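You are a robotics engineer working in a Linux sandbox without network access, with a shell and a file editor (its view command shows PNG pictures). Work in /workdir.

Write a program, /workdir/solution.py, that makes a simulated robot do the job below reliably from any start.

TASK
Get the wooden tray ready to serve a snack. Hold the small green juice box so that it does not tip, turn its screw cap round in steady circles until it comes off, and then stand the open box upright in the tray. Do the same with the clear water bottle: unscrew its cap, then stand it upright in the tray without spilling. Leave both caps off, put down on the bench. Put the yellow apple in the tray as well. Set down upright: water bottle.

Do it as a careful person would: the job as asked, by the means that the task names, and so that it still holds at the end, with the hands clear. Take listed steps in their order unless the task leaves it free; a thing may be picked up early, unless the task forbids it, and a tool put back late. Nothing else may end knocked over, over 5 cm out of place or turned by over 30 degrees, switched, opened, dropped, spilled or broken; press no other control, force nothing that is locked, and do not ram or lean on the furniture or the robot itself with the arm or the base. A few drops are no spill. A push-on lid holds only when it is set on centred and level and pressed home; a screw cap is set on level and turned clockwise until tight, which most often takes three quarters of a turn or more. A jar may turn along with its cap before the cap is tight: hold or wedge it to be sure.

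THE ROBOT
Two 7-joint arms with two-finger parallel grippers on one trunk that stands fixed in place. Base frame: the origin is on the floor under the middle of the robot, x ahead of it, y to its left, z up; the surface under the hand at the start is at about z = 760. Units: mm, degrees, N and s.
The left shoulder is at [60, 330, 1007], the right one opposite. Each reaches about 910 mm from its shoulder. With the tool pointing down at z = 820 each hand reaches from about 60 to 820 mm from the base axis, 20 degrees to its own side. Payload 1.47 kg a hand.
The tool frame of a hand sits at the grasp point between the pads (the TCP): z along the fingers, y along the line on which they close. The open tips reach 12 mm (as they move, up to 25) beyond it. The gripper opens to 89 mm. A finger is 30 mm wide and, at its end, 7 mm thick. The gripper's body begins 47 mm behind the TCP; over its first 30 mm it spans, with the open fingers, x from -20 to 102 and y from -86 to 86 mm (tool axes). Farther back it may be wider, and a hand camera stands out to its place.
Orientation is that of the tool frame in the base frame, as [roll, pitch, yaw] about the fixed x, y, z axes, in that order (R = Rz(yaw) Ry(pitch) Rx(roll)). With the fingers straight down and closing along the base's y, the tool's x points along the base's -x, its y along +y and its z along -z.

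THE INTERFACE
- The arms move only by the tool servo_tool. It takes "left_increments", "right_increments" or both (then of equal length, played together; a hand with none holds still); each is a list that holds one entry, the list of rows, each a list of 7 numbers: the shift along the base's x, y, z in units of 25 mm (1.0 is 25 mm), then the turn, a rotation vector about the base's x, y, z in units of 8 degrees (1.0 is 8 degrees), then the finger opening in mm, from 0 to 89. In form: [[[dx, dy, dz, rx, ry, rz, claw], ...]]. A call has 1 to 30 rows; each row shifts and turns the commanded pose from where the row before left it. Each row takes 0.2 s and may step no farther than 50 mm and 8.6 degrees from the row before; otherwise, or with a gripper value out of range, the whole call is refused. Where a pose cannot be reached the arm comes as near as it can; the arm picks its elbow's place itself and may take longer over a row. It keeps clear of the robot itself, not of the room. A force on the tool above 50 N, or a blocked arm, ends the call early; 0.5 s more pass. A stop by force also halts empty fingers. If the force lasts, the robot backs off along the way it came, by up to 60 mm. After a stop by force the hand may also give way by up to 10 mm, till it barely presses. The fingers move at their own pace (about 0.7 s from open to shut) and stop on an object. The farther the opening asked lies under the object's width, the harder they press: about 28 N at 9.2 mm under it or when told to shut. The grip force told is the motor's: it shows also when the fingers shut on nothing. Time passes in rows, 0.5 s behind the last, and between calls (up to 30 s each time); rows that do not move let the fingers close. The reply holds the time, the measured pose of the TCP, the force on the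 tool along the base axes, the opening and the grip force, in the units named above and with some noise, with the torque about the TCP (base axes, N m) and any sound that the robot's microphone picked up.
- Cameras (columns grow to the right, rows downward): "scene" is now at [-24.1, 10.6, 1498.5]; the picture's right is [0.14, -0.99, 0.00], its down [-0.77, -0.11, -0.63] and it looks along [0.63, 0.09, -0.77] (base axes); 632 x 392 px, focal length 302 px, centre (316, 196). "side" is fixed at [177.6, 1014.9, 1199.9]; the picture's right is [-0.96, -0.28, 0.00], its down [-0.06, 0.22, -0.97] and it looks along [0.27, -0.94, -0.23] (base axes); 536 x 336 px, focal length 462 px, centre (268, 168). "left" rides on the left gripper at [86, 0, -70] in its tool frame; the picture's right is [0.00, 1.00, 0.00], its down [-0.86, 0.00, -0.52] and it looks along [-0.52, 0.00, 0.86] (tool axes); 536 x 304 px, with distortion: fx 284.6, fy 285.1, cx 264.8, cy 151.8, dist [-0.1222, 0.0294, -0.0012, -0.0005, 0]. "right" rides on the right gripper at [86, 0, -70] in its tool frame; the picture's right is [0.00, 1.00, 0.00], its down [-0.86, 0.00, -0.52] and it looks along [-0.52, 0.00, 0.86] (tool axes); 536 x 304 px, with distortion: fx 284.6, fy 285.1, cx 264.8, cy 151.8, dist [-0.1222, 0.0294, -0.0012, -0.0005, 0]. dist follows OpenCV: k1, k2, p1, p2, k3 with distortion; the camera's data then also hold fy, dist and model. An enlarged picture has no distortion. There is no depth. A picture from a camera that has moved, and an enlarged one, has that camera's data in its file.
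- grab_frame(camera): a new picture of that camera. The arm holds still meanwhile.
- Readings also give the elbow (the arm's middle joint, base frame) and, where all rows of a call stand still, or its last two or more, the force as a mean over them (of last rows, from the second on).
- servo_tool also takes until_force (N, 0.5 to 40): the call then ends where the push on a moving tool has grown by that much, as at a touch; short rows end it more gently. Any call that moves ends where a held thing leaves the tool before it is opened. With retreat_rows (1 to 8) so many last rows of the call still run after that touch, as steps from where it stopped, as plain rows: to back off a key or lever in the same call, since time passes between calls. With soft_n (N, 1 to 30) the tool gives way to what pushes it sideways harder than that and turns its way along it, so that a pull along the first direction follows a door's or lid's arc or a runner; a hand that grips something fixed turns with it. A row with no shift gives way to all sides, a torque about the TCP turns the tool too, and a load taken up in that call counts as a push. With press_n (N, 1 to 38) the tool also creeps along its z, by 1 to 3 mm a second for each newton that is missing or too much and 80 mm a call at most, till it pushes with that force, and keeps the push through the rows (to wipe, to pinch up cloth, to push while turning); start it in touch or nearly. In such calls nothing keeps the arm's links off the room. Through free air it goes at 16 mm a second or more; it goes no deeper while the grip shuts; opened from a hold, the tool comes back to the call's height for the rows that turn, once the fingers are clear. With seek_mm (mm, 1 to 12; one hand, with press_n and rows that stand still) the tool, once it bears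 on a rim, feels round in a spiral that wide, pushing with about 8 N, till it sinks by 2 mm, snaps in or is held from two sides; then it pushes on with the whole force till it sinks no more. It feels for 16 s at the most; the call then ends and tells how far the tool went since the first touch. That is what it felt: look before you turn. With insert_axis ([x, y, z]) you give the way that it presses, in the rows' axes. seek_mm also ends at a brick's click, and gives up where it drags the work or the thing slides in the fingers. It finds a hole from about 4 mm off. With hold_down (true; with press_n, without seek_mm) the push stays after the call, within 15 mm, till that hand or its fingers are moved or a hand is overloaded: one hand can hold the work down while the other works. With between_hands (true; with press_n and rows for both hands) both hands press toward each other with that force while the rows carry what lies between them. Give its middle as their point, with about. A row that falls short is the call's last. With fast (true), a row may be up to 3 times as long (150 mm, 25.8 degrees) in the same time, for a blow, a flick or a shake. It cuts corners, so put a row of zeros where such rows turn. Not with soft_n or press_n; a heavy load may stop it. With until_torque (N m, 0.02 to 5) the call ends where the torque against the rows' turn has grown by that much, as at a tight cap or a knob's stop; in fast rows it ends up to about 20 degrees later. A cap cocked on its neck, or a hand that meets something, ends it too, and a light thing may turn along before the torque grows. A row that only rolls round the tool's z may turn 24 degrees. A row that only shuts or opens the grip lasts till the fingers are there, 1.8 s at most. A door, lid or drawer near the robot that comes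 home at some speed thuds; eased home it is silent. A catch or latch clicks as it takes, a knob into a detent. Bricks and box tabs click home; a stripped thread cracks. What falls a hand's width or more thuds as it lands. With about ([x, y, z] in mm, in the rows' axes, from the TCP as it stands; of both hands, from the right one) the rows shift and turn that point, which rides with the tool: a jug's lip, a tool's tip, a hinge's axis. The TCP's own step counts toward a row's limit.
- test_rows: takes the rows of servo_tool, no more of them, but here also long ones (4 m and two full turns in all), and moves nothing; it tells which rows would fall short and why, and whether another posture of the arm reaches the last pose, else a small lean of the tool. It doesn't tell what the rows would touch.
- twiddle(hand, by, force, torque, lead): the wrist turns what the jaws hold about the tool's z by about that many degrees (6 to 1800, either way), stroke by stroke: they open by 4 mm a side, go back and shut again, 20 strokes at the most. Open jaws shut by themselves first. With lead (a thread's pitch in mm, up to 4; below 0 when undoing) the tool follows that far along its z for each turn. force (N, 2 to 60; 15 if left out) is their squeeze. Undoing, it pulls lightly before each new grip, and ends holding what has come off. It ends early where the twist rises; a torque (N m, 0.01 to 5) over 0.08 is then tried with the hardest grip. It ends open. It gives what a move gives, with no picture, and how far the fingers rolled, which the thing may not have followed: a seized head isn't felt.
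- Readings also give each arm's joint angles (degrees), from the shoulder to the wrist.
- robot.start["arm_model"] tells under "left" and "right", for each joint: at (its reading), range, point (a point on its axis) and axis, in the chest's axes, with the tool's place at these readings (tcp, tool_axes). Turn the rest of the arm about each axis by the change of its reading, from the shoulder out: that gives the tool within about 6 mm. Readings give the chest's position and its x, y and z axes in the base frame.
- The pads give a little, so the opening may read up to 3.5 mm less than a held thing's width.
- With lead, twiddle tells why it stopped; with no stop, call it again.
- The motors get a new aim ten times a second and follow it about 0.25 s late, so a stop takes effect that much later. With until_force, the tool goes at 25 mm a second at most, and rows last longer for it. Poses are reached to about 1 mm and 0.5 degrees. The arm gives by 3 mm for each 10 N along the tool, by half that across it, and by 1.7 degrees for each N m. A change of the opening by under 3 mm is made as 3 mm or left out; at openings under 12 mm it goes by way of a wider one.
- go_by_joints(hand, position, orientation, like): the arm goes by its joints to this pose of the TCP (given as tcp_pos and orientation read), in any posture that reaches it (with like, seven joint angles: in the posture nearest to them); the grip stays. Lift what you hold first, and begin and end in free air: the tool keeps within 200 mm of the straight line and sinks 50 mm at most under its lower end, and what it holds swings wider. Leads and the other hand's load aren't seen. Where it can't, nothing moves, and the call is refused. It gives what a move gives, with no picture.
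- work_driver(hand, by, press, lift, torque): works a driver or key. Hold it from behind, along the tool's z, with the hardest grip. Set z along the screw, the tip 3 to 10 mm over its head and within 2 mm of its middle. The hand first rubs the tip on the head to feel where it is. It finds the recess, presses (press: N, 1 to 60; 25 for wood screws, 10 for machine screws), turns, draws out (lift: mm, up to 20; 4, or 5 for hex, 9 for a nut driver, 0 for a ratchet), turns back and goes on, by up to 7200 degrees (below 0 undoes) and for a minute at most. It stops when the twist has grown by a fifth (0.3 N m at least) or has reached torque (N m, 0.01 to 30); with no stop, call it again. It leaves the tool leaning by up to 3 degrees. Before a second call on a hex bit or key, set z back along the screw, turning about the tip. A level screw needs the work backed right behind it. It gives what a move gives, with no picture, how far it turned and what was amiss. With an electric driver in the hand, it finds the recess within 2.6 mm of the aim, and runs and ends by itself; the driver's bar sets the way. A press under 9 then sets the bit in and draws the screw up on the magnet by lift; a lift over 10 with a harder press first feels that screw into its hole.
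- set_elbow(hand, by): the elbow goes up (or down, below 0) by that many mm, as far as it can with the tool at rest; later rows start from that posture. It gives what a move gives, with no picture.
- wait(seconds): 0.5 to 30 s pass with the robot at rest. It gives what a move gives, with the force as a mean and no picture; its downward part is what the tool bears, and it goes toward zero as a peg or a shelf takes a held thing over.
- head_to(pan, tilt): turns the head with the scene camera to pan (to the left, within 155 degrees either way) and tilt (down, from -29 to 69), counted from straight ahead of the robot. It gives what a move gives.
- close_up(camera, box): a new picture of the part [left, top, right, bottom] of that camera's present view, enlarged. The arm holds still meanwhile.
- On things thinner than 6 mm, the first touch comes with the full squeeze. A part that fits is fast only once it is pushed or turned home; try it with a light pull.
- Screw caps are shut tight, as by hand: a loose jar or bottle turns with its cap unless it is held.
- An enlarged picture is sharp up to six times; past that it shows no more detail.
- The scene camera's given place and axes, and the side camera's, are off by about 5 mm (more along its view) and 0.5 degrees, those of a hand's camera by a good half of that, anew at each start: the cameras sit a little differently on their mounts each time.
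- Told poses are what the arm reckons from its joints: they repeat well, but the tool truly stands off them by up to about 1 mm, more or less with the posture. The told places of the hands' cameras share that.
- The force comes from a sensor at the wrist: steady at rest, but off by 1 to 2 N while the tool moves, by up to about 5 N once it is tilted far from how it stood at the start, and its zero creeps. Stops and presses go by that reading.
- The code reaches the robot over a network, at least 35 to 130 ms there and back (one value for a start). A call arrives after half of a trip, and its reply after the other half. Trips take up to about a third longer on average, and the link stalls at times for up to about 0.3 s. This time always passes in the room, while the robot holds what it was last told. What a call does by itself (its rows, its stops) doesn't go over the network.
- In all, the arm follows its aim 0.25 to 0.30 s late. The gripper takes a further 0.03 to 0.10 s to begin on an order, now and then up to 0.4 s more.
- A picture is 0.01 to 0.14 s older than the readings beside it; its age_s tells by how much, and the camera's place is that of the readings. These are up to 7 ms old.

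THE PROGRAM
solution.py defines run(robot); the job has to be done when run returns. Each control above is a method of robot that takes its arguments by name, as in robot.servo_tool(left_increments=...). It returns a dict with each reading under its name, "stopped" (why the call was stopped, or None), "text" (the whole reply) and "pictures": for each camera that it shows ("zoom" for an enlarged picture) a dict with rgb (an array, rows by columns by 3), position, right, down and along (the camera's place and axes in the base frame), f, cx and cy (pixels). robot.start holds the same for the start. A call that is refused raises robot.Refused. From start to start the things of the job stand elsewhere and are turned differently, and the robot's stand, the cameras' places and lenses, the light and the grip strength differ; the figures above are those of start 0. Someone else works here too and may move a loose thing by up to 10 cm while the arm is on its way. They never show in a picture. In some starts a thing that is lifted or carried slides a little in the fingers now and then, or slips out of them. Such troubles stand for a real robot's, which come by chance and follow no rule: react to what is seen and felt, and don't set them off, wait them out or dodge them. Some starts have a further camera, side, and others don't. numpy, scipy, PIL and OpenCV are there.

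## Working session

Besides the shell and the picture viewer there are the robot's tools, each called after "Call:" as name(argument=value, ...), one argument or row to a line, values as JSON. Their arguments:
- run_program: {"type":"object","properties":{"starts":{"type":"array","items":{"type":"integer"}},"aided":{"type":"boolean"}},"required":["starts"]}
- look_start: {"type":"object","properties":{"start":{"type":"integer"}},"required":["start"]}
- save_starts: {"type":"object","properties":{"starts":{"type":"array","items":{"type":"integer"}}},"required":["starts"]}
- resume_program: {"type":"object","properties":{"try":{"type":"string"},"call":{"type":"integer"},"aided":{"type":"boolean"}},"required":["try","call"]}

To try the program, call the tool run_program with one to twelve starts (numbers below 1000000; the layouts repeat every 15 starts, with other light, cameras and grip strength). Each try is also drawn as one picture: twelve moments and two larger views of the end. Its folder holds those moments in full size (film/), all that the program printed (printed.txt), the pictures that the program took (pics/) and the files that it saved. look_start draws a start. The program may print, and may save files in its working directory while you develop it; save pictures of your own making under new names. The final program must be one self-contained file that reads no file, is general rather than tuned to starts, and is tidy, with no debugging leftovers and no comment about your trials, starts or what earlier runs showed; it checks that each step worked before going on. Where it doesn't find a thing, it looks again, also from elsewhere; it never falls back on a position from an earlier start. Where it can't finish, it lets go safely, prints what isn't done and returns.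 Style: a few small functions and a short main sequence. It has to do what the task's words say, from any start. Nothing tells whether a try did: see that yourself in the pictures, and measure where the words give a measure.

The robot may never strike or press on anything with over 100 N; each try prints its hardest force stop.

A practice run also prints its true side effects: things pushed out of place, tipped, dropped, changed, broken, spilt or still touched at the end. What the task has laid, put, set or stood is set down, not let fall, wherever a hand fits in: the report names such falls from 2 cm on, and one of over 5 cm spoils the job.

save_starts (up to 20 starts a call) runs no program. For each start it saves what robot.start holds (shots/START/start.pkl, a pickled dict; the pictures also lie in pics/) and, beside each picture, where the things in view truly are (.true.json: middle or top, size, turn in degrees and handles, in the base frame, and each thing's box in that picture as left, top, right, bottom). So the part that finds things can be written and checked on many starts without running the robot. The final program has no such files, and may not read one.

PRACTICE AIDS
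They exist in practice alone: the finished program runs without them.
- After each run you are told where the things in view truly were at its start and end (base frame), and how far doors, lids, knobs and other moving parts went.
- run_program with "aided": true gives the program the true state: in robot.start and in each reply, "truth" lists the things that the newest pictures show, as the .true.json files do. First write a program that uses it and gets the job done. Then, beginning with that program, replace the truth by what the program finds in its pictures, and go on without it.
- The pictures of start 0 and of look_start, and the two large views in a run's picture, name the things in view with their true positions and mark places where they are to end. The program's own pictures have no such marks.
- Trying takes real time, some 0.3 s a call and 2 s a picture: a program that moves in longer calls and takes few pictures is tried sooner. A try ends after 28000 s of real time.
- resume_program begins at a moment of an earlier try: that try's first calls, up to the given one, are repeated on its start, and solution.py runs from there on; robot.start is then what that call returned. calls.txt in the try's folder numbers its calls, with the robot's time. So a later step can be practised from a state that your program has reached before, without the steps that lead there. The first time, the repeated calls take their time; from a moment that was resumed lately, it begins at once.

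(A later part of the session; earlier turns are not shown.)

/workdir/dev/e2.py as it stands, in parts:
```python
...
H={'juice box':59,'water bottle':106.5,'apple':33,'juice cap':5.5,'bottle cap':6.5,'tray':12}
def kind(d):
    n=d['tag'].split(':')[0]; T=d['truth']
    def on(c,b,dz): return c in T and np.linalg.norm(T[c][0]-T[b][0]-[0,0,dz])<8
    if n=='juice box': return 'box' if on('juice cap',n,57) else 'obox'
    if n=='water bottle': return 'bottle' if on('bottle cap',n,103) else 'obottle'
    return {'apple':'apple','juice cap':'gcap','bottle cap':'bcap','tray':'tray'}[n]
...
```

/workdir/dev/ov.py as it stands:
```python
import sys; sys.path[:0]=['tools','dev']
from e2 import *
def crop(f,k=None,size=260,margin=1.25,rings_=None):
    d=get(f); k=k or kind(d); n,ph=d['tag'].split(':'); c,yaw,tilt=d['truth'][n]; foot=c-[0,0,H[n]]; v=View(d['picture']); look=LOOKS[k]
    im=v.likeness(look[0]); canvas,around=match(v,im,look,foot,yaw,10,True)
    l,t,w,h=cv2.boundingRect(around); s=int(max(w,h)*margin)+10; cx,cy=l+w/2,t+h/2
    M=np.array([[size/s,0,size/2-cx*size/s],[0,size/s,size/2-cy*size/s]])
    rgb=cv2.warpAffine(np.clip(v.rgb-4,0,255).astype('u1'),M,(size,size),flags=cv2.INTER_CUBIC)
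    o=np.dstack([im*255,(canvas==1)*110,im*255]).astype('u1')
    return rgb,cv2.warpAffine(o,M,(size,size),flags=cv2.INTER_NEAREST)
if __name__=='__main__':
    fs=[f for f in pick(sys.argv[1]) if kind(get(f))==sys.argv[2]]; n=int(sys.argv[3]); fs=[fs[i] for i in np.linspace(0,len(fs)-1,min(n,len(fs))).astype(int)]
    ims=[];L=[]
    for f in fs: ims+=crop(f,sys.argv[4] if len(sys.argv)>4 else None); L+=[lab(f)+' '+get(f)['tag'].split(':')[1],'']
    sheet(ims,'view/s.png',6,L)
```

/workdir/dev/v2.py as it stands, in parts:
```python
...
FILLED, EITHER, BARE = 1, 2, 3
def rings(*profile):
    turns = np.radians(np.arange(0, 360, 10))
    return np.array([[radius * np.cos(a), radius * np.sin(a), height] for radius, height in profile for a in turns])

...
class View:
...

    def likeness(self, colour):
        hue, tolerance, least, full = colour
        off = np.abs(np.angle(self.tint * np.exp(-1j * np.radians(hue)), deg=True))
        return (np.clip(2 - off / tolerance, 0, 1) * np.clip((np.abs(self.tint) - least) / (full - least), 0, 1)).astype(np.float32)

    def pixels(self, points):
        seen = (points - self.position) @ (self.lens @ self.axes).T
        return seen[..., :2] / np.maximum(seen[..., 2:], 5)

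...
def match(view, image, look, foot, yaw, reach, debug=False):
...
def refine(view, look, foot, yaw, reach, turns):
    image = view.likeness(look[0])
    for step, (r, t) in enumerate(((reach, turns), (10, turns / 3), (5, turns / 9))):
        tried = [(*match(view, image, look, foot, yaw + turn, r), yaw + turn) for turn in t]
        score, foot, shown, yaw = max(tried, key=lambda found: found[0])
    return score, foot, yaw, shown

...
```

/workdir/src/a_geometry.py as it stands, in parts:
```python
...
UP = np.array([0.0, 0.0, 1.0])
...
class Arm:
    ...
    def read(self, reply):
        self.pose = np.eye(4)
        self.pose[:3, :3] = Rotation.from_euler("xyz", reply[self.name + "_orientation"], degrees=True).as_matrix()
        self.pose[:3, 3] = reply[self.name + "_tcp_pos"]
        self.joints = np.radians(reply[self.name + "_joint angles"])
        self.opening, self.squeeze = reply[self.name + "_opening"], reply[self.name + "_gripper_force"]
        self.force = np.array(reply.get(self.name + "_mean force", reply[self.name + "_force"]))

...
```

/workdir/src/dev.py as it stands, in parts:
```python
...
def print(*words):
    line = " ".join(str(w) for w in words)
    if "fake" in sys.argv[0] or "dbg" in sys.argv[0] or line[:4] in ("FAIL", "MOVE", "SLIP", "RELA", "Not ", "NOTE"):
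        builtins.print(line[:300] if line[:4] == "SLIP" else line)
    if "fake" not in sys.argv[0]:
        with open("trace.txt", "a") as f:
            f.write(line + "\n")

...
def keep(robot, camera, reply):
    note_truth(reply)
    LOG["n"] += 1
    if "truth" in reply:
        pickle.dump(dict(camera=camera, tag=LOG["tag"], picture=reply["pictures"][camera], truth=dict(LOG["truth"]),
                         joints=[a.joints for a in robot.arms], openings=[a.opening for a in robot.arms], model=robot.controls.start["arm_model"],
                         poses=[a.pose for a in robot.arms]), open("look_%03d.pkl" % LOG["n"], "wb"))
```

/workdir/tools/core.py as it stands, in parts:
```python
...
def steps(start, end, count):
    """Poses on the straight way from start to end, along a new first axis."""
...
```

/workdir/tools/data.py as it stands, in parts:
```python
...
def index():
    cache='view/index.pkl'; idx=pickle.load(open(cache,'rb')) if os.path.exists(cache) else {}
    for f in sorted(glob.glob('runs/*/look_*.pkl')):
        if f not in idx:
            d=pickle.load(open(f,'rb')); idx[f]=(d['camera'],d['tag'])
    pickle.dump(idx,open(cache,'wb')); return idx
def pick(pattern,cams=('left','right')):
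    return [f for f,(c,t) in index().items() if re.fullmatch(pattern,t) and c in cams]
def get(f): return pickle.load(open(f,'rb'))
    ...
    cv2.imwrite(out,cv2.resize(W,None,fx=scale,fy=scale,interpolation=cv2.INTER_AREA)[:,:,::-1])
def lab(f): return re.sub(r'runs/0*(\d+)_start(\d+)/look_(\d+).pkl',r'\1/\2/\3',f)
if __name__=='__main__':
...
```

View /workdir/view/s1.png

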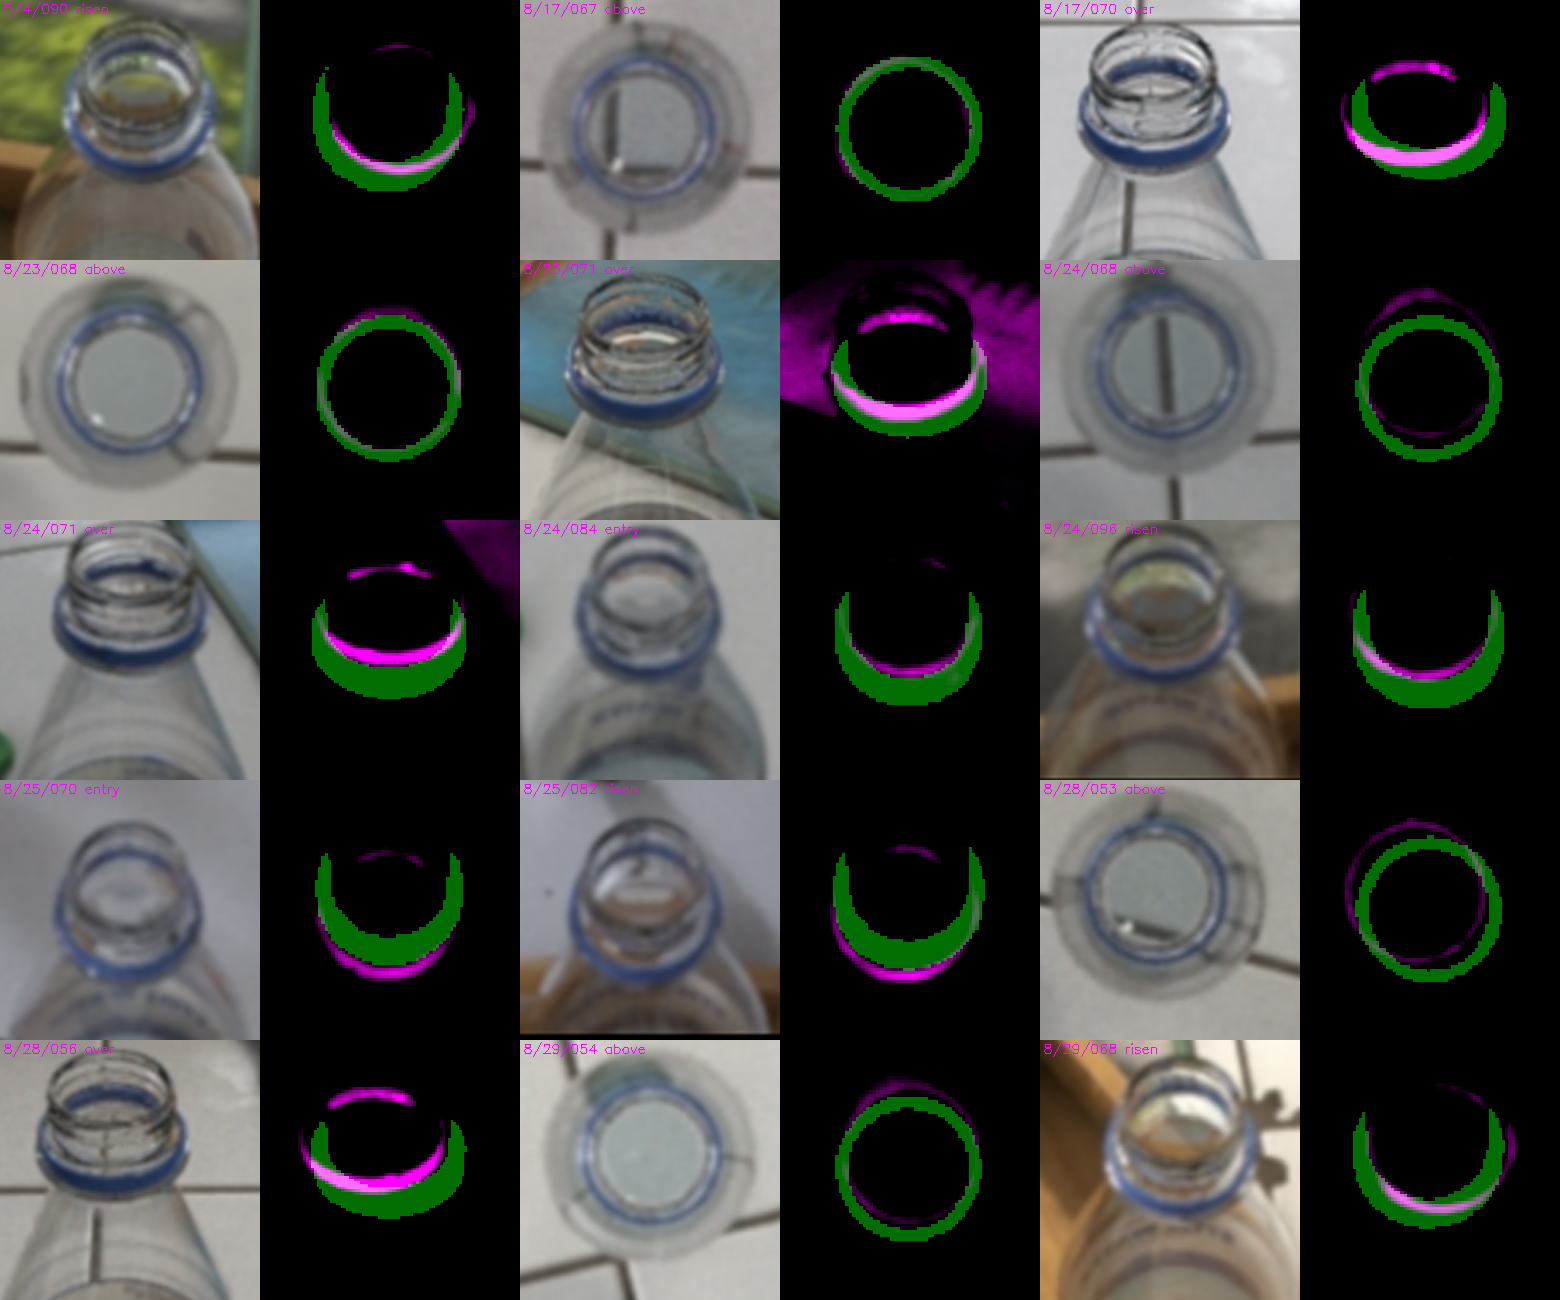

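View /workdir/view/s.png

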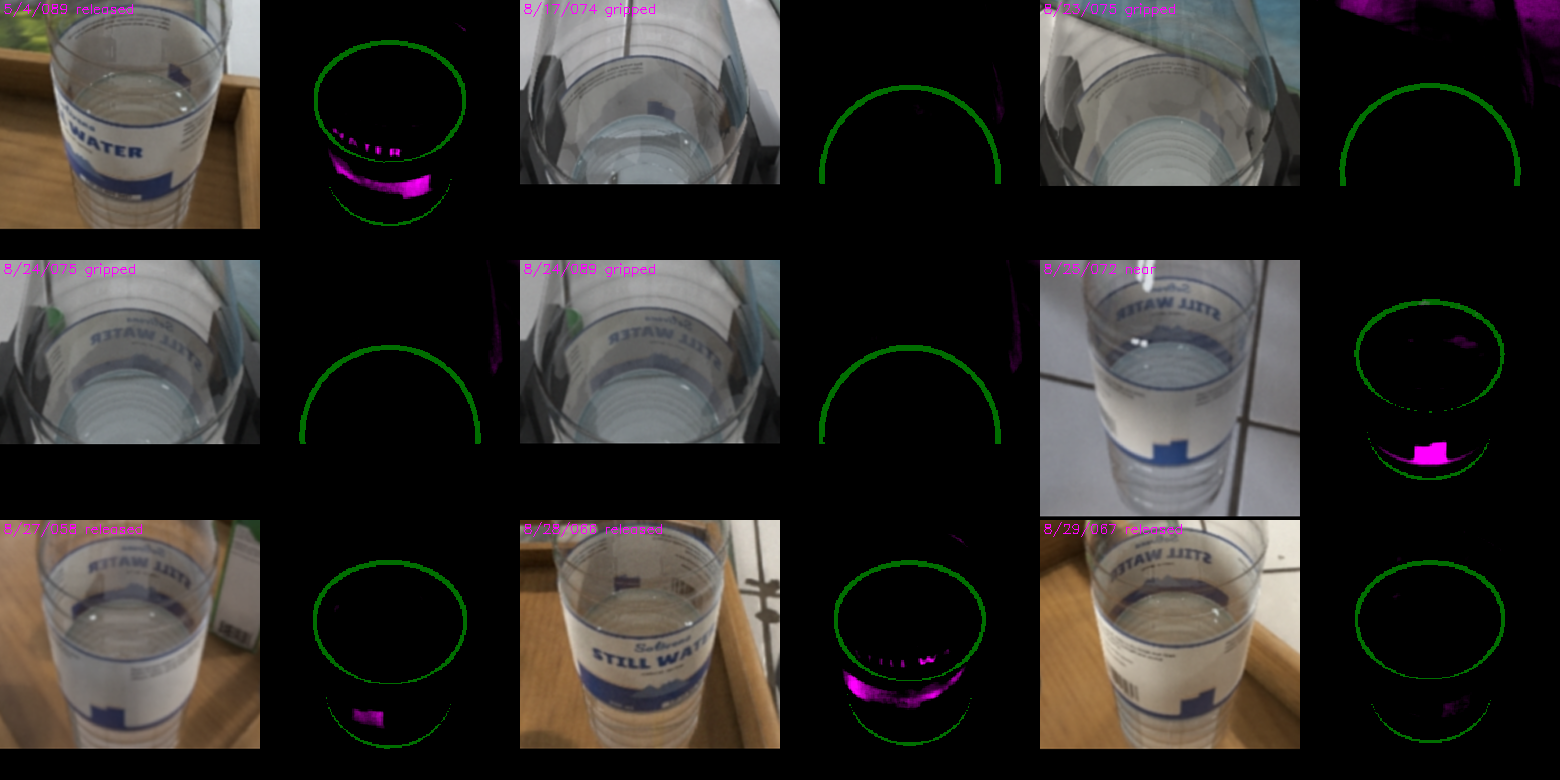

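```bash
cd /workdir; export OMP_NUM_THREADS=1 OPENBLAS_NUM_THREADS=1; python3 - <<'E'
import re
s=open('dev/v2.py').read()
s=s.replace('''    def likeness(self, colour):
''','''    def likeness(self, colour, scale=1):
        if isinstance(colour,str):
            blue = (self.tint.imag - 0.4 * self.tint.real).astype(np.float32)
            k=int(9*scale)|1
            return np.clip(cv2.morphologyEx(blue, cv2.MORPH_TOPHAT, np.ones((k, k))) / 0.18, 0, 1)
''')
s=s.replace("image = view.likeness(look[0])","image = view.likeness(look[0], view.lens[0, 0] / np.linalg.norm(foot + look[1] * UP - view.position))")
s=s[:s.index('LABEL=')]+'''def ring(r=16,lo=198,hi=202,inner=14): return ('lines',200,2.5,[(FILLED,rings((r,lo),(r,hi))),(BARE,rings((inner,hi))),(EITHER,rings((inner-2,hi),(inner-2,213)))])
def label(r=31,lo=55,hi=108,t=2): return ('lines',hi,3,[(FILLED,rings((r,lo),(r,lo+t))),(EITHER,rings((r,lo+t),(r,hi-t))),(BARE,rings((r,hi-t-4),(r,hi-t))),(FILLED,rings((r,hi-t),(r,hi))),(BARE,rings((r-1,hi)))])
'''+s[s.index('LOOKS='):]
s=re.sub(r" 'obottle':.*\n 'label':.*\n"," 'obottle':ring(),'label':label(),\n",s)
open('dev/v2.py','w').write(s)
s=open('dev/ov.py').read()
s=s.replace("v.likeness(look[0])","v.likeness(look[0], v.lens[0, 0] / np.linalg.norm(foot + look[1] * UP - v.position))")
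open('dev/ov.py','w').write(s)
E
cat > dev/cal.py <<'E'
import sys; sys.path[:0]=['tools','dev']
from e2 import *
import v2
def load(pattern,kinds):
    out=[]
    for f in pick(pattern):
        d=get(f); n=d['tag'].split(':')[0]; c,yaw,tilt=d['truth'][n]
        if kind(d) in kinds and tilt<1.5: out.append((View(d['picture']),c-[0,0,H[n]],yaw,d))
    return out
def ev(data,look):
    R=[]
    for v,foot,yaw,d in data:
        s,p,y,_=refine(v,look,foot,yaw,8,np.zeros(1)); e=p-foot; away=(foot-v.position)[:2]; away/=np.linalg.norm(away)
        R.append([s,e[:2]@away])
    R=np.array(R); return np.r_[R[:,0].mean(),R[:,0].min(),R[:,1].mean(),R[:,1].std()]
def descend(data,make,p,steps):
    best=ev(data,make(**p)); print(p,best)
    for _ in range(3):
        for k,st in steps.items():
            for sg in (1,-1):
                while True:
                    q=dict(p); 
                    for kk in k.split('+'): q[kk]+=sg*st
                    r=ev(data,make(**q))
                    if r[0]>best[0]+0.002: p,best=q,r
                    else: break
        print(p,best,flush=True)
    return p
if __name__=='__main__':
    if sys.argv[1]=='ring':
        data=load('water bottle:(above|entry|over|risen)',['obottle'])
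        descend(data,ring,dict(r=16,lo=198,hi=202,inner=14),{'r':.5,'lo+hi':2,'lo':.5,'inner':.5})
    else:
        data=load('water bottle:(near|released)',['obottle','bottle'])[::2]
        descend(data,label,dict(r=31,lo=55,hi=108,t=2),{'lo':2,'hi':2,'r':.5,'t':.5})
E
python3 dev/cal.py ring & python3 dev/cal.py label; wait
```

```text
{'r': 16, 'lo': 198, 'hi': 202, 'inner': 14} [0.67 0.56 1.07 3.26]
{'r': 16, 'lo': 198, 'hi': 202, 'inner': 14} [0.67 0.56 1.07 3.26]
{'r': 16, 'lo': 198, 'hi': 202, 'inner': 14} [0.67 0.56 1.07 3.26]
{'r': 31, 'lo': 55, 'hi': 108, 't': 2} [0.29 0.04 0.94 6.2 ]
{'r': 33.5, 'lo': 57, 'hi': 108, 't': 1.5} [0.38 0.06 4.95 3.55]
{'r': 16, 'lo': 198, 'hi': 202, 'inner': 14} [0.67 0.56 1.07 3.26]
{'r': 33.5, 'lo': 57, 'hi': 108, 't': 1.5} [0.38 0.06 4.95 3.55]
{'r': 33.5, 'lo': 57, 'hi': 108, 't': 1.5} [0.38 0.06 4.95 3.55]
```

```bash
cd /workdir; export OMP_NUM_THREADS=1 OPENBLAS_NUM_THREADS=1; sed -i 's/def label(r=31,lo=55,hi=108,t=2)/def label(r=32,lo=55,hi=106,t=1.5)/' dev/v2.py; python3 dev/e2.py 'water bottle:(above|entry|over|risen)' | grep obottle;  python3 dev/e2.py 'water bottle:(over|near|close|released)' label; python3 dev/ov.py 'water bottle:(near|released)' bottle 12 label
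```

```text
obottle above          7 err [3.2 5.1 5.1] 8/24/068 yaw [0. 0.] score [0.64 0.64 0.66] 8/29/054 false 0.06 shown [1. 1.]
obottle entry          7 err [4.6 5.2 5.6] 8/25/070 yaw [0. 0.] score [0.64 0.65 0.67] 8/24/084 false 0.19 shown [1. 1.]
obottle over           7 err [4.8 6.4 6.5] 8/24/085 yaw [0. 0.] score [0.57 0.61 0.73] 8/23/071 false 0.38 shown [1. 1.]
obottle risen          9 err [3.7 4.7 5.5] 8/28/067 yaw [0. 0.] score [0.57 0.57 0.63] 8/29/068 false 0.17 shown [1. 1.]
label close            27 err [ 9.7 13.9 21.7] 7/15/055 yaw [0. 0.] score [0.03 0.08 0.18] 7/17/055 false 0.19 shown [0.65 0.96]
label near             27 err [ 7.6 18.7 27.4] 8/29/040 yaw [0. 0.] score [0.07 0.21 0.29] 7/17/054 false 0.15 shown [0.86 1.  ]
label over             27 err [ 9.4 19.8 23.1] 8/27/039 yaw [0. 0.] score [0.03 0.06 0.1 ] 7/15/053 false 0.26 shown [0.67 0.88]
label released         13 err [ 4.8 10.1 15.3] 8/24/080 yaw [0. 0.] score [0.09 0.33 0.37] 8/24/080 false 0.31 shown [0.9 1. ]
```

View /workdir/view/s.png

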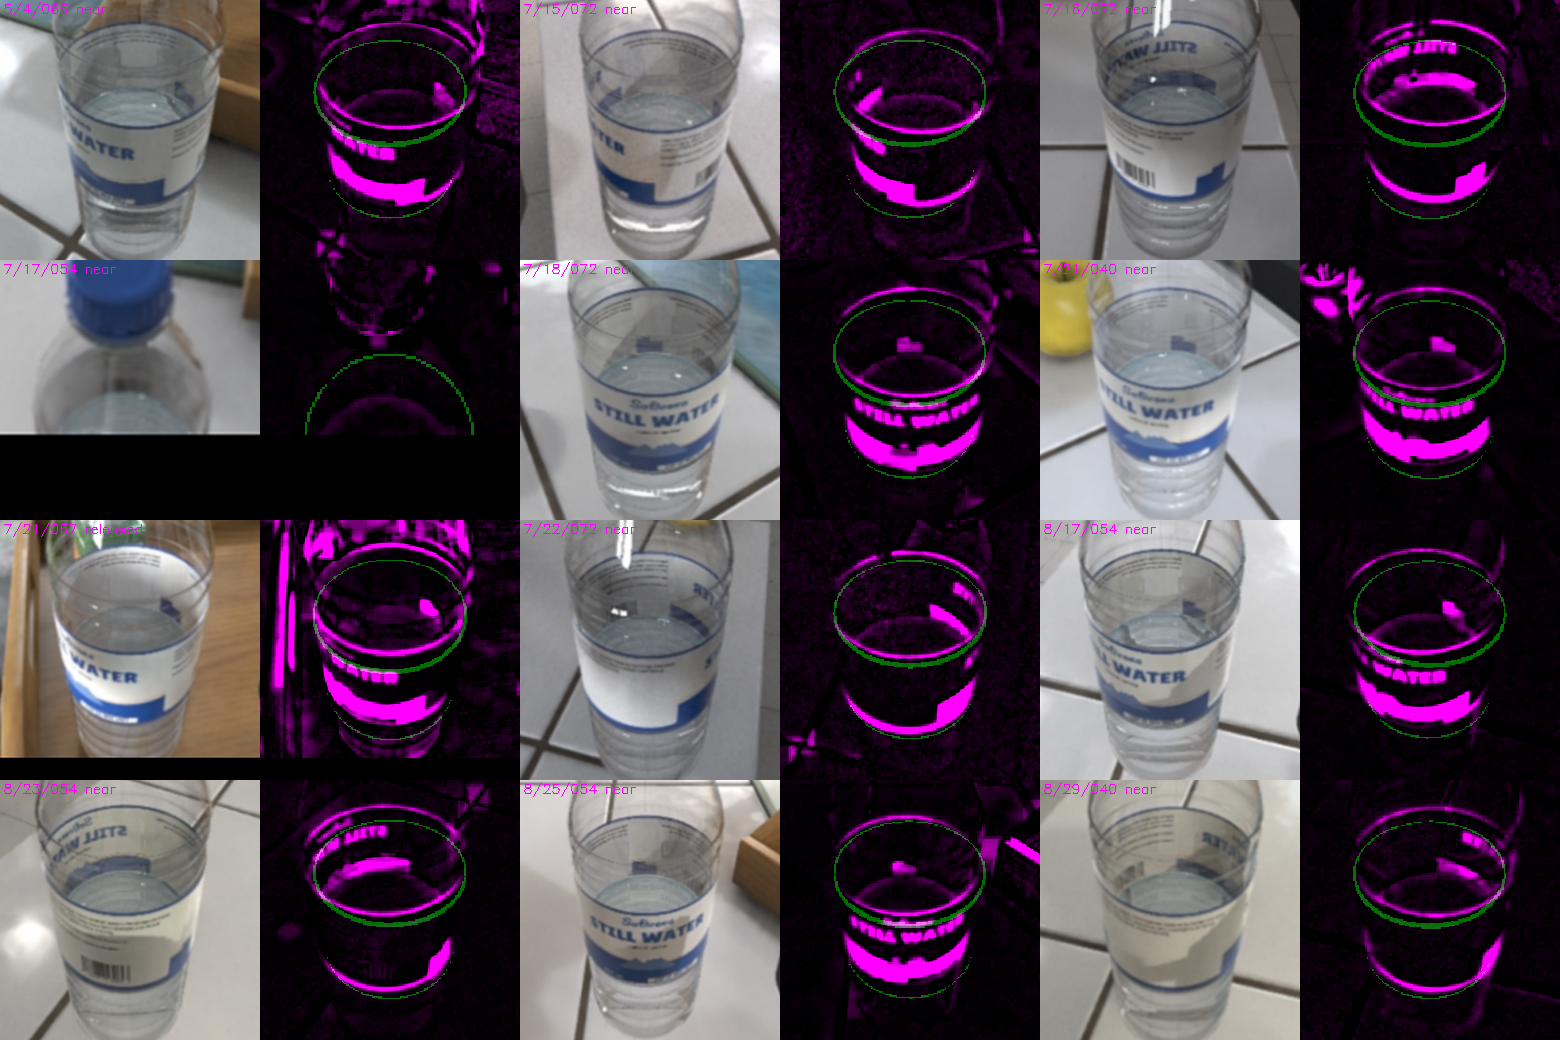

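```bash
cd /workdir; export OMP_NUM_THREADS=1 OPENBLAS_NUM_THREADS=1; sed -i "s/descend(data,label,dict(r=31,lo=55,hi=108,t=2),{'lo':2,'hi':2,'r':.5,'t':.5})/descend(data,label,dict(r=31.5,lo=66,hi=116,t=1.5),{'lo':1,'r':.5,'t':.5})/" dev/cal.py; python3 dev/cal.py label
```

```text
{'r': 31.5, 'lo': 66, 'hi': 116, 't': 1.5} [ 0.33  0.04 -3.87  4.5 ]
{'r': 31.5, 'lo': 69, 'hi': 116, 't': 1.5} [ 0.38  0.04 -3.28  3.43]
{'r': 31.5, 'lo': 69, 'hi': 116, 't': 1.5} [ 0.38  0.04 -3.28  3.43]
{'r': 31.5, 'lo': 69, 'hi': 116, 't': 1.5} [ 0.38  0.04 -3.28  3.43]
```

```bash
cd /workdir; export OMP_NUM_THREADS=1 OPENBLAS_NUM_THREADS=1; cat > /tmp/a.py <<'E'
import sys; sys.path[:0]=['tools','dev']
from cal import *
data=[x for x in load('water bottle:(near|released)',['obottle','bottle']) if x[3]['poses'][x[3]['camera']=='right'][2,3]<910]
print(len(data))
for r in (31.5,32.5):
  for hi in (112,114):
    for lo in (63,65,67):
        print(r,hi,lo,ev(data[::2],label(r,lo,hi,1.5)))
def lab2(r,lo,hi,t): return ('lines',hi,3,[(FILLED,rings((r,lo),(r,lo+t))),(EITHER,rings((r,lo+t),(r,hi-t))),(BARE,rings((r,hi-t-3),(r,hi-t))),(FILLED,rings((r,hi-t),(r,hi))),(BARE,rings((r-1,hi+.5)))])
E
python3 /tmp/a.py
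```

```text
38
31.5 112 63 [0.36 0.21 0.24 2.96]
31.5 112 65 [0.34 0.16 0.11 2.98]
31.5 112 67 [0.3  0.1  0.06 2.96]
31.5 114 63 [ 0.34  0.2  -1.21  2.95]
31.5 114 65 [ 0.37  0.23 -1.51  2.93]
31.5 114 67 [ 0.36  0.19 -1.61  2.94]
32.5 112 63 [0.38 0.22 0.26 5.35]
32.5 112 65 [ 0.36  0.15 -0.01  5.33]
32.5 112 67 [0.33 0.1  0.22 5.43]
32.5 114 63 [ 0.35  0.17 -2.18  5.89]
32.5 114 65 [ 0.38  0.19 -1.37  5.18]
32.5 114 67 [ 0.37  0.21 -1.68  5.21]
```

```bash
cd /workdir; export OMP_NUM_THREADS=1 OPENBLAS_NUM_THREADS=1; cat > dev/scan.py <<'E'
import sys; sys.path[:0]=['tools','dev']
from e2 import *
def scan(view,look,yaws,step):
    out=[]
    for x in range(260,1000,step):
        for y in range(-520,540,step):
            foot=np.array([x,y,760.]); mid=foot+look[1]*UP; u=view.pixels(mid)
            if not(-30<u[0]<566 and -30<u[1]<334): continue
            image=view.likeness(look[0], view.lens[0,0]/np.linalg.norm(mid-view.position)) if isinstance(look[0],str) else view.__dict__.setdefault(str(look[0]),None)
            if image is None: image=view.__dict__[str(look[0])]=view.likeness(look[0])
            out.append(max(((*match(view,image,look,foot,yaw,step*0.7)[:2],yaw) for yaw in yaws),key=lambda r:r[0]))
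    out.sort(key=lambda r:-r[0]); keep=[]
    for r in out:
        if all(np.linalg.norm(r[1]-k[1])>step*0.7 for k in keep): keep.append(r)
        if len(keep)==4: break
    turns=np.array([-18,-9,0,9,18.]) if len(yaws)>1 else np.zeros(1)
    return [refine(view,look,p,y,step/3,turns) for s,p,y in keep]
def one(f):
    d=get(f); v=View(d['picture']); rows=[]
    for n in ('juice box','water bottle','apple','tray','juice cap','bottle cap'):
        if n not in d['truth']: continue
        k=kind(dict(d,tag=n+':')); c,yaw,tilt=d['truth'][n]; foot=c-[0,0,H[n]]
        if tilt>2 or ('cap' in n and foot[2]>780): continue
        t=time.time()
        res=scan(v,LOOKS[k],range(0,180,30) if k in('box','obox','tray') else [0],160 if k=='tray' else 80)
        tr=[r for r in res if np.hypot(*(r[1]-foot)[:2])<(30 if foot[2]<765 else 45)]; fa=[r for r in res if np.hypot(*(r[1]-foot)[:2])>=(30 if foot[2]<765 else 45)]
        fb=max(fa,key=lambda r:r[0]) if fa else (0,np.zeros(3))
        shown=refine(v,LOOKS[k],foot,yaw,5,np.zeros(1))[3]; u=v.pixels(foot+LOOKS[k][1]*UP); inview=15<u[0]<520 and 15<u[1]<290 and shown>0.9
        rows.append((k,d['tag'].split(':')[1],max([r[0] for r in tr]+[0]),fb[0],inview,lab(f),fb[1][:2].round(),time.time()-t))
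    return rows
if __name__=='__main__':
    from multiprocessing import Pool
    fs=pick(sys.argv[1]); fs=fs[::int(sys.argv[2])]
    with Pool(2) as P: rows=sum(P.map(one,fs),[])
    R=collections.defaultdict(list)
    for r in rows: R[r[:2]].append(r[2:])
    for key,rs in sorted(R.items()):
        t=sorted([(round(r[0],2),r[3]) for r in rs if r[2]]); fa=sorted([(round(r[1],2),r[3],*r[4]) for r in rs])[::-1]
        print(key,len(rs),'t%.1f'%np.mean([r[5] for r in rs]),'true',len(t),t[:3],'med',t and t[len(t)//2][0],'false',[tuple(map(str,x)) for x in fa[:3]])
E
time python3 dev/scan.py 'tray:(above|final|parked)' 1 | tr -d "'"
```

```text
(apple, above) 19 t0.3 true 8 [(0.77, 8/27/004), (0.8, 7/17/004), (0.81, 8/17/004)] med 0.89 false [(0.61, 8/28/004, 470.0, -278.0), (0.4, 5/5/004, 423.0, -206.0), (0.29, 5/4/004, 778.0, 132.0)]
(apple, final) 12 t0.3 true 12 [(0.58, 5/4/113), (0.58, 8/27/075), (0.62, 8/24/112)] med 0.71 false [(0.29, 5/4/113, 778.0, 132.0), (0.26, 8/19/089, 779.0, 132.0), (0.24, 8/27/075, 879.0, 606.0)]
(apple, parked) 38 t0.2 true 37 [(0.61, 7/21/001), (0.72, 7/22/001), (0.75, 8/20/001)] med 0.84 false [(0.36, 8/29/001, 831.0, 560.0), (0.32, 8/23/001, 827.0, 565.0), (0.3, 5/14/001, 830.0, 565.0)]
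(bcap, final) 8 t0.1 true 1 [(0.72, 8/19/089)] med 0.72 false [(0.17, 8/29/084, 606.0, 532.0), (0.15, 8/19/089, 517.0, 547.0), (0.14, 5/4/113, 516.0, 551.0)]
(bottle, above) 19 t0.1 true 3 [(0.75, 5/4/004), (0.8, 8/19/004), (0.84, 8/25/004)] med 0.8 false [(0.26, 7/17/004, 591.0, 470.0), (0.26, 5/4/004, 516.0, 444.0), (0.25, 8/28/004, 624.0, 423.0)]
(bottle, final) 4 t0.1 true 2 [(0.76, 7/21/084), (0.86, 7/16/098)] med 0.86 false [(0.24, 7/22/098, 641.0, 472.0), (0.2, 7/21/084, 621.0, 392.0), (0.1, 7/18/098, 694.0, 311.0)]
(bottle, parked) 38 t0.1 true 25 [(0.3, 7/21/002), (0.36, 8/26/002), (0.42, 5/5/002)] med 0.74 false [(0.26, 7/16/001, 489.0, 492.0), (0.25, 5/4/001, 456.0, 525.0), (0.23, 8/23/001, 487.0, 500.0)]
(box, above) 19 t0.7 true 4 [(0.55, 8/28/004), (0.61, 8/23/004), (0.61, 8/26/004)] med 0.61 false [(0.39, 5/14/004, 362.0, -149.0), (0.37, 8/29/004, 372.0, -150.0), (0.25, 7/15/004, 1020.0, 517.0)]
(box, final) 4 t0.7 true 4 [(0.63, 7/18/098), (0.65, 7/16/098), (0.68, 7/21/084)] med 0.68 false [(0.06, 7/22/098, 805.0, 487.0), (0.06, 7/21/084, 769.0, 425.0), (0.06, 7/18/098, 772.0, 422.0)]
(box, parked) 38 t0.7 true 37 [(0.46, 7/17/002), (0.46, 8/17/002), (0.48, 8/27/002)] med 0.58 false [(0.44, 8/28/001, 397.0, -107.0), (0.35, 7/21/002, 318.0, 157.0), (0.3, 5/14/001, 320.0, -108.0)]
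(gcap, final) 8 t0.1 true 5 [(0.7, 5/4/113), (0.72, 8/28/083), (0.73, 8/29/084)] med 0.73 false [(0.41, 8/27/075, 856.0, 5.0), (0.4, 8/25/112, 767.0, 291.0), (0.39, 8/23/098, 886.0, 164.0)]
(obottle, final) 8 t0.1 true 2 [(0.56, 8/27/075), (0.59, 8/23/098)] med 0.59 false [(0.64, 8/25/112, 472.0, 202.0), (0.6, 8/27/075, 877.0, 79.0), (0.47, 8/23/098, 895.0, -130.0)]
(obox, final) 8 t0.7 true 8 [(0.48, 5/4/113), (0.49, 8/29/084), (0.6, 8/19/089)] med 0.61 false [(0.37, 8/27/075, 478.0, 44.0), (0.32, 8/23/098, 415.0, -203.0), (0.24, 5/4/113, 382.0, -6.0)]
(tray, above) 19 t2.9 true 19 [(0.74, 8/27/004), (0.76, 7/15/004), (0.77, 8/28/004)] med 0.86 false [(0.66, 8/26/004, 620.0, 153.0), (0.64, 8/24/004, 807.0, 80.0), (0.64, 7/22/004, 737.0, 173.0)]
(tray, final) 12 t2.8 true 12 [(0, 8/27/075), (0.6, 8/28/083), (0.63, 8/29/084)] med 0.74 false [(0.6, 8/27/075, 814.0, 208.0), (0.55, 8/25/112, 731.0, 178.0), (0.54, 8/19/089, 593.0, 136.0)]
(tray, parked) 38 t2.5 true 30 [(0, 7/15/001), (0, 7/18/001), (0.25, 8/25/001)] med 0.5 false [(0.75, 7/15/001, 381.0, -778.0), (0.6, 8/28/002, 870.0, 165.0), (0.6, 8/23/002, 885.0, 54.0)]
real	2m15.714s
user	4m11.595s
sys	0m0.521s
```

```bash
cd /workdir; export OMP_NUM_THREADS=1 OPENBLAS_NUM_THREADS=1; cat > /tmp/a.py <<'E'
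import sys; sys.path[:0]=['tools','dev']
from e2 import *
LOOKS['gc2']=(GREEN,116,2,[(FILLED,rings((13.5,111),(13.5,121)))])
for n,cont,ks in (('juice cap','juice box',('box','gc2')),('bottle cap','water bottle',('bottle',))):
  for k in ks:
    rows=[]
    for f in pick(n+':overb'):
        g=re.sub(r'(\d+).pkl',lambda m:'%03d.pkl'%(int(m[1])+1),f); est=[]
        for ff in (f,g):
            d=get(ff); v=View(d['picture']); c,yaw,_=d['truth'][cont]; foot=c-[0,0,H[cont]]; cap=d['truth'][n][0]
            s,p,y,sh=refine(v,LOOKS[k],foot+[4,-3,0],yaw,15,np.zeros(1)); est.append(p-cap)
        holder=d['poses'][d['camera']=='left']; tcp=d['poses'][d['camera']=='right'][:3,3]
        m=(est[0]+est[1])[:2]/2
        rows.append([*m,np.linalg.norm(est[0][:2]),s,(cap-holder[:3,3])@holder[:3,1]])
    rows=np.array(rows); print(k,len(rows),'err',np.sort(np.hypot(rows[:,0],rows[:,1])).round(1),'single',rows[:,2].max().round(1),'score',rows[:,3].min().round(2),'midplane',np.sort(np.abs(rows[:,4])).round(1)[-5:])
E
python3 /tmp/a.py; python3 tools/data.py '.* cap:(overa|around|off|capover|capdown)' 15
```

```text
box 17 err [0.3 0.3 0.4 0.5 0.6 0.7 0.7 0.9 0.9 0.9 1.  1.  1.1 1.2 1.2 1.4 1.5] single 5.5 score 0.56 midplane [0.6 0.6 0.6 0.7 1.3]
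gc2 17 err [0.2 0.3 0.5 0.5 0.6 0.7 0.7 0.7 0.8 0.9 0.9 1.  1.  1.1 1.2 1.2 2. ] single 5.7 score 0.52 midplane [0.6 0.6 0.6 0.7 1.3]
bottle 14 err [0.6 0.7 0.8 0.9 0.9 1.1 1.3 1.3 1.4 1.6 1.7 1.9 2.1 2.3] single 7.4 score 0.74 midplane [0.5 0.6 0.6 1.2 1.3]
```

View /workdir/view/s.png

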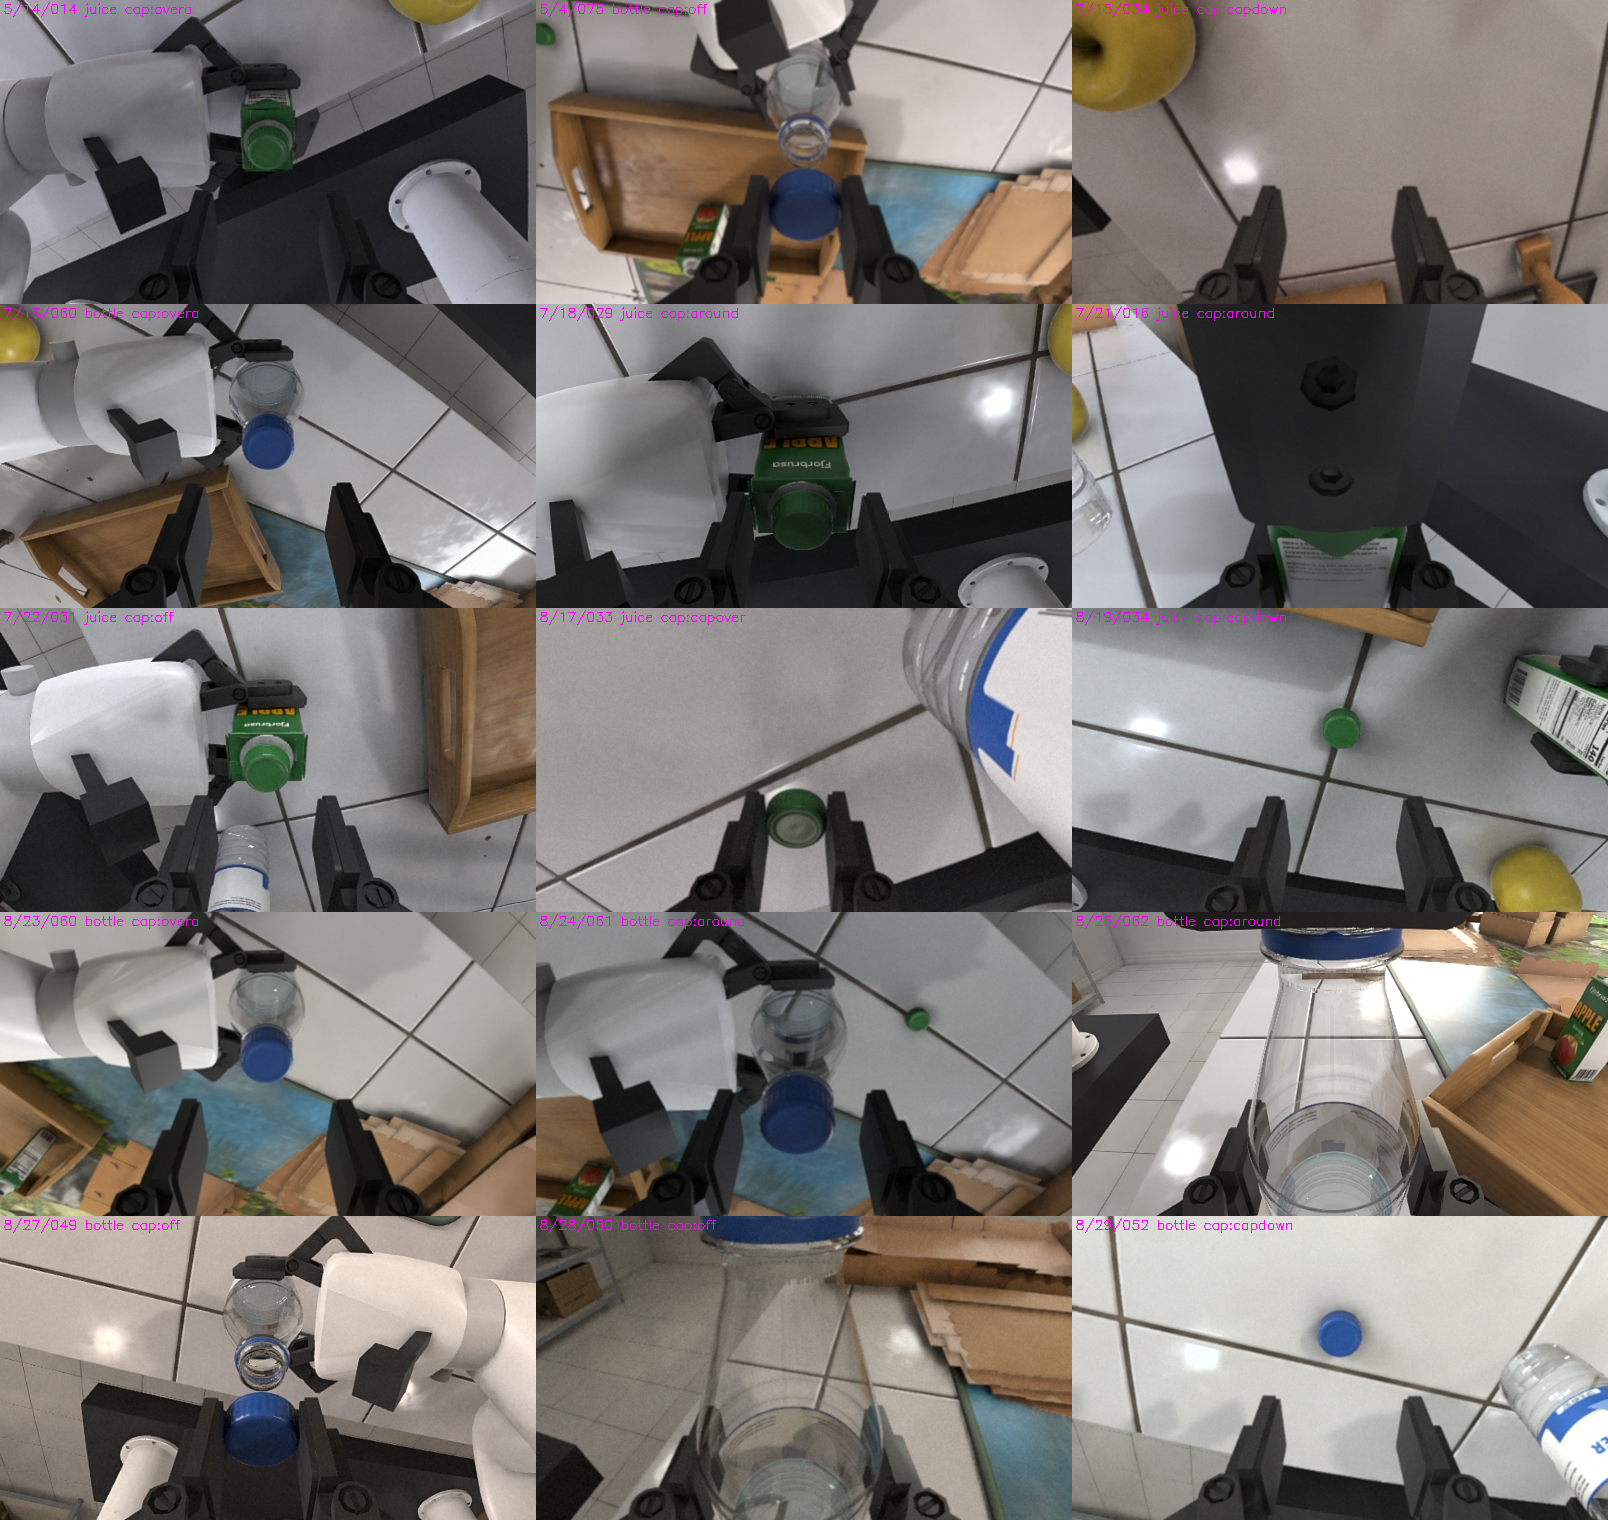

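```bash
cd /workdir; export OMP_NUM_THREADS=1 OPENBLAS_NUM_THREADS=1; cat > dev/slide.py <<'E'
import sys; sys.path[:0]=['tools','dev']
from e2 import *
def sag(v,look,foot,yaw,reach):
    image=v.likeness(look[0], v.lens[0,0]/np.linalg.norm(foot+look[1]*UP-v.position))
    drops=np.arange(-6,46,3); sc=[match(v,image,look,foot-dz*UP,yaw,reach)[0] for dz in drops]
    return drops[np.argmax(sc)],max(sc)
def one(f):
    d=get(f); n=d['tag'].split(':')[0]; k=kind(d); cam=d['camera']; P0=d['poses'][cam=='right']; c,yaw,_=d['truth'][n]; foot0=c-[0,0,H[n]]
    v=View(d['picture']); look=LOOKS[k]; out=[]
    if 'bottle' in k: fit=np.r_[P0[:2,3],foot0[2]]
    else: s,fit,yaw,_=refine(v,look,np.r_[P0[:2,3],foot0[2]],yaw,10,np.zeros(1))
    rel=np.linalg.inv(P0)@np.r_[fit,1]; h0=np.degrees(np.arctan2(P0[1,1],P0[0,1])); tr0=P0[2,3]-foot0[2]
    i=int(re.search(r'(\d+).pkl',f)[1])
    for j in range(i,i+22):
        g=re.sub(r'\d+.pkl','%03d.pkl'%j,f)
        if not os.path.exists(g): break
        e=get(g)
        if e['tag']==n+':released' or e['tag'].endswith(':above'): break
        if e['camera']!=cam or not re.fullmatch(n+':(gripped|lifted|overplace|down)',e['tag']): continue
        P=e['poses'][cam=='right']; y=yaw+np.degrees(np.arctan2(P[1,1],P[0,1]))-h0
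        true=P[2,3]-(e['truth'][n][0][2]-H[n])-tr0
        dz,s=sag(View(e['picture']),LOOKS[kind(e)],(P@rel)[:3],y,float(sys.argv[1]))
        out.append((kind(e),round(np.degrees(np.arcsin(-P[2,2]))),round(true),dz,round(s,2),lab(g)))
    return out
from multiprocessing import Pool
with Pool(2) as P: rows=sum(P.map(one,pick('.*:gripped')),[])
R=collections.defaultdict(list)
for r in rows: R[(r[0],10*round(r[1]/10))].append(r[2:])
for k,rs in sorted(R.items()):
    e=np.array([r[1]-r[0] for r in rs]); print(k,len(rs),'err',np.percentile(e,[0,10,50,90,100]),'score',np.percentile([r[2] for r in rs],[0,10,50]),[tuple(map(str,r)) for r in rs if r[0]>6 or abs(r[1]-r[0])>6][:7])
E
python3 dev/slide.py 1.5 | tr -d "'"
```

```text
(apple, 50) 24 err [-12.   -8.7  -6.   -6.   -2. ] score [0.73 0.74 0.9 ] [(3, -6, 0.92, 7/22/093), (2, -6, 0.9, 7/22/095), (1, -6, 0.87, 8/23/095), (3, -6, 0.9, 8/24/107), (6, -6, 0.91, 8/24/109)]
(apple, 70) 28 err [-10.  -8.  -6.   0.   4.] score [0.73 0.77 0.9 ] [(4, -6, 0.9, 7/18/095), (2, -6, 0.81, 8/19/084), (2, -6, 0.81, 8/19/086), (3, -6, 0.88, 8/25/107), (2, -6, 0.91, 8/25/109)]
(bottle, 10) 32 err [-6.  -1.9  0.  36.  45. ] score [0.   0.   0.48] [(0, 36, 0.02, 5/4/069), (0, 45, 0.0, 7/15/057), (1, 15, 0.0, 7/16/077), (1, 45, 0.0, 7/16/080), (0, 45, 0.02, 7/18/075), (7, 6, 0.49, 7/22/078), (0, 36, 0.0, 8/29/043)]
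(box, 10) 18 err [0. 0. 3. 3. 3.] score [0.61 0.64 0.7 ] []
(box, 50) 28 err [-10.  -6.   9.  12.  13.] score [0.65 0.7  0.72] [(0, 12, 0.76, 7/15/043), (0, 12, 0.75, 7/15/045), (0, 12, 0.73, 7/15/046), (-1, 12, 0.72, 7/15/048), (0, 12, 0.75, 7/16/014), (0, 9, 0.72, 7/16/046), (0, 9, 0.72, 7/16/048)]
(box, 70) 32 err [3. 3. 6. 6. 7.] score [0.51 0.54 0.69] [(7, 12, 0.73, 7/17/045), (7, 12, 0.74, 7/17/046), (7, 12, 0.78, 7/17/048), (7, 12, 0.64, 7/18/014), (-1, 6, 0.53, 8/25/013), (-1, 6, 0.52, 8/25/014)]
(box, 90) 16 err [-1.  0.  0.  4.  5.] score [0.42 0.6  0.65] [(20, 24, 0.42, 7/17/013), (20, 24, 0.66, 7/17/014), (19, 24, 0.66, 7/17/016), (19, 21, 0.58, 8/20/014), (19, 21, 0.64, 8/20/016)]
(obottle, 10) 35 err [-72.   -1.    3.   22.2  46. ] score [0.09 0.12 0.24] [(0, 9, 0.15, 5/4/082), (1, 12, 0.16, 5/4/085), (28, 27, 0.51, 8/17/076), (37, 9, 0.18, 8/17/077), (0, 12, 0.14, 8/23/075), (0, 12, 0.19, 8/23/077), (78, 6, 0.18, 8/24/077)]
(obox, 50) 24 err [-7.  3.  6.  9. 13.] score [0.68 0.75 0.79] [(2, 9, 0.78, 8/23/048), (26, 39, 0.68, 8/24/045), (35, 42, 0.71, 8/24/046), (34, 42, 0.76, 8/24/048), (0, 9, 0.81, 8/27/029), (0, 9, 0.82, 8/27/031), (1, -6, 0.8, 8/27/032)]
(obox, 70) 8 err [-3. -3.  1.  3.  3.] score [0.75 0.76 0.85] []
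(obox, 90) 4 err [0. 0. 0. 0. 0.] score [0.72 0.72 0.73] []
```

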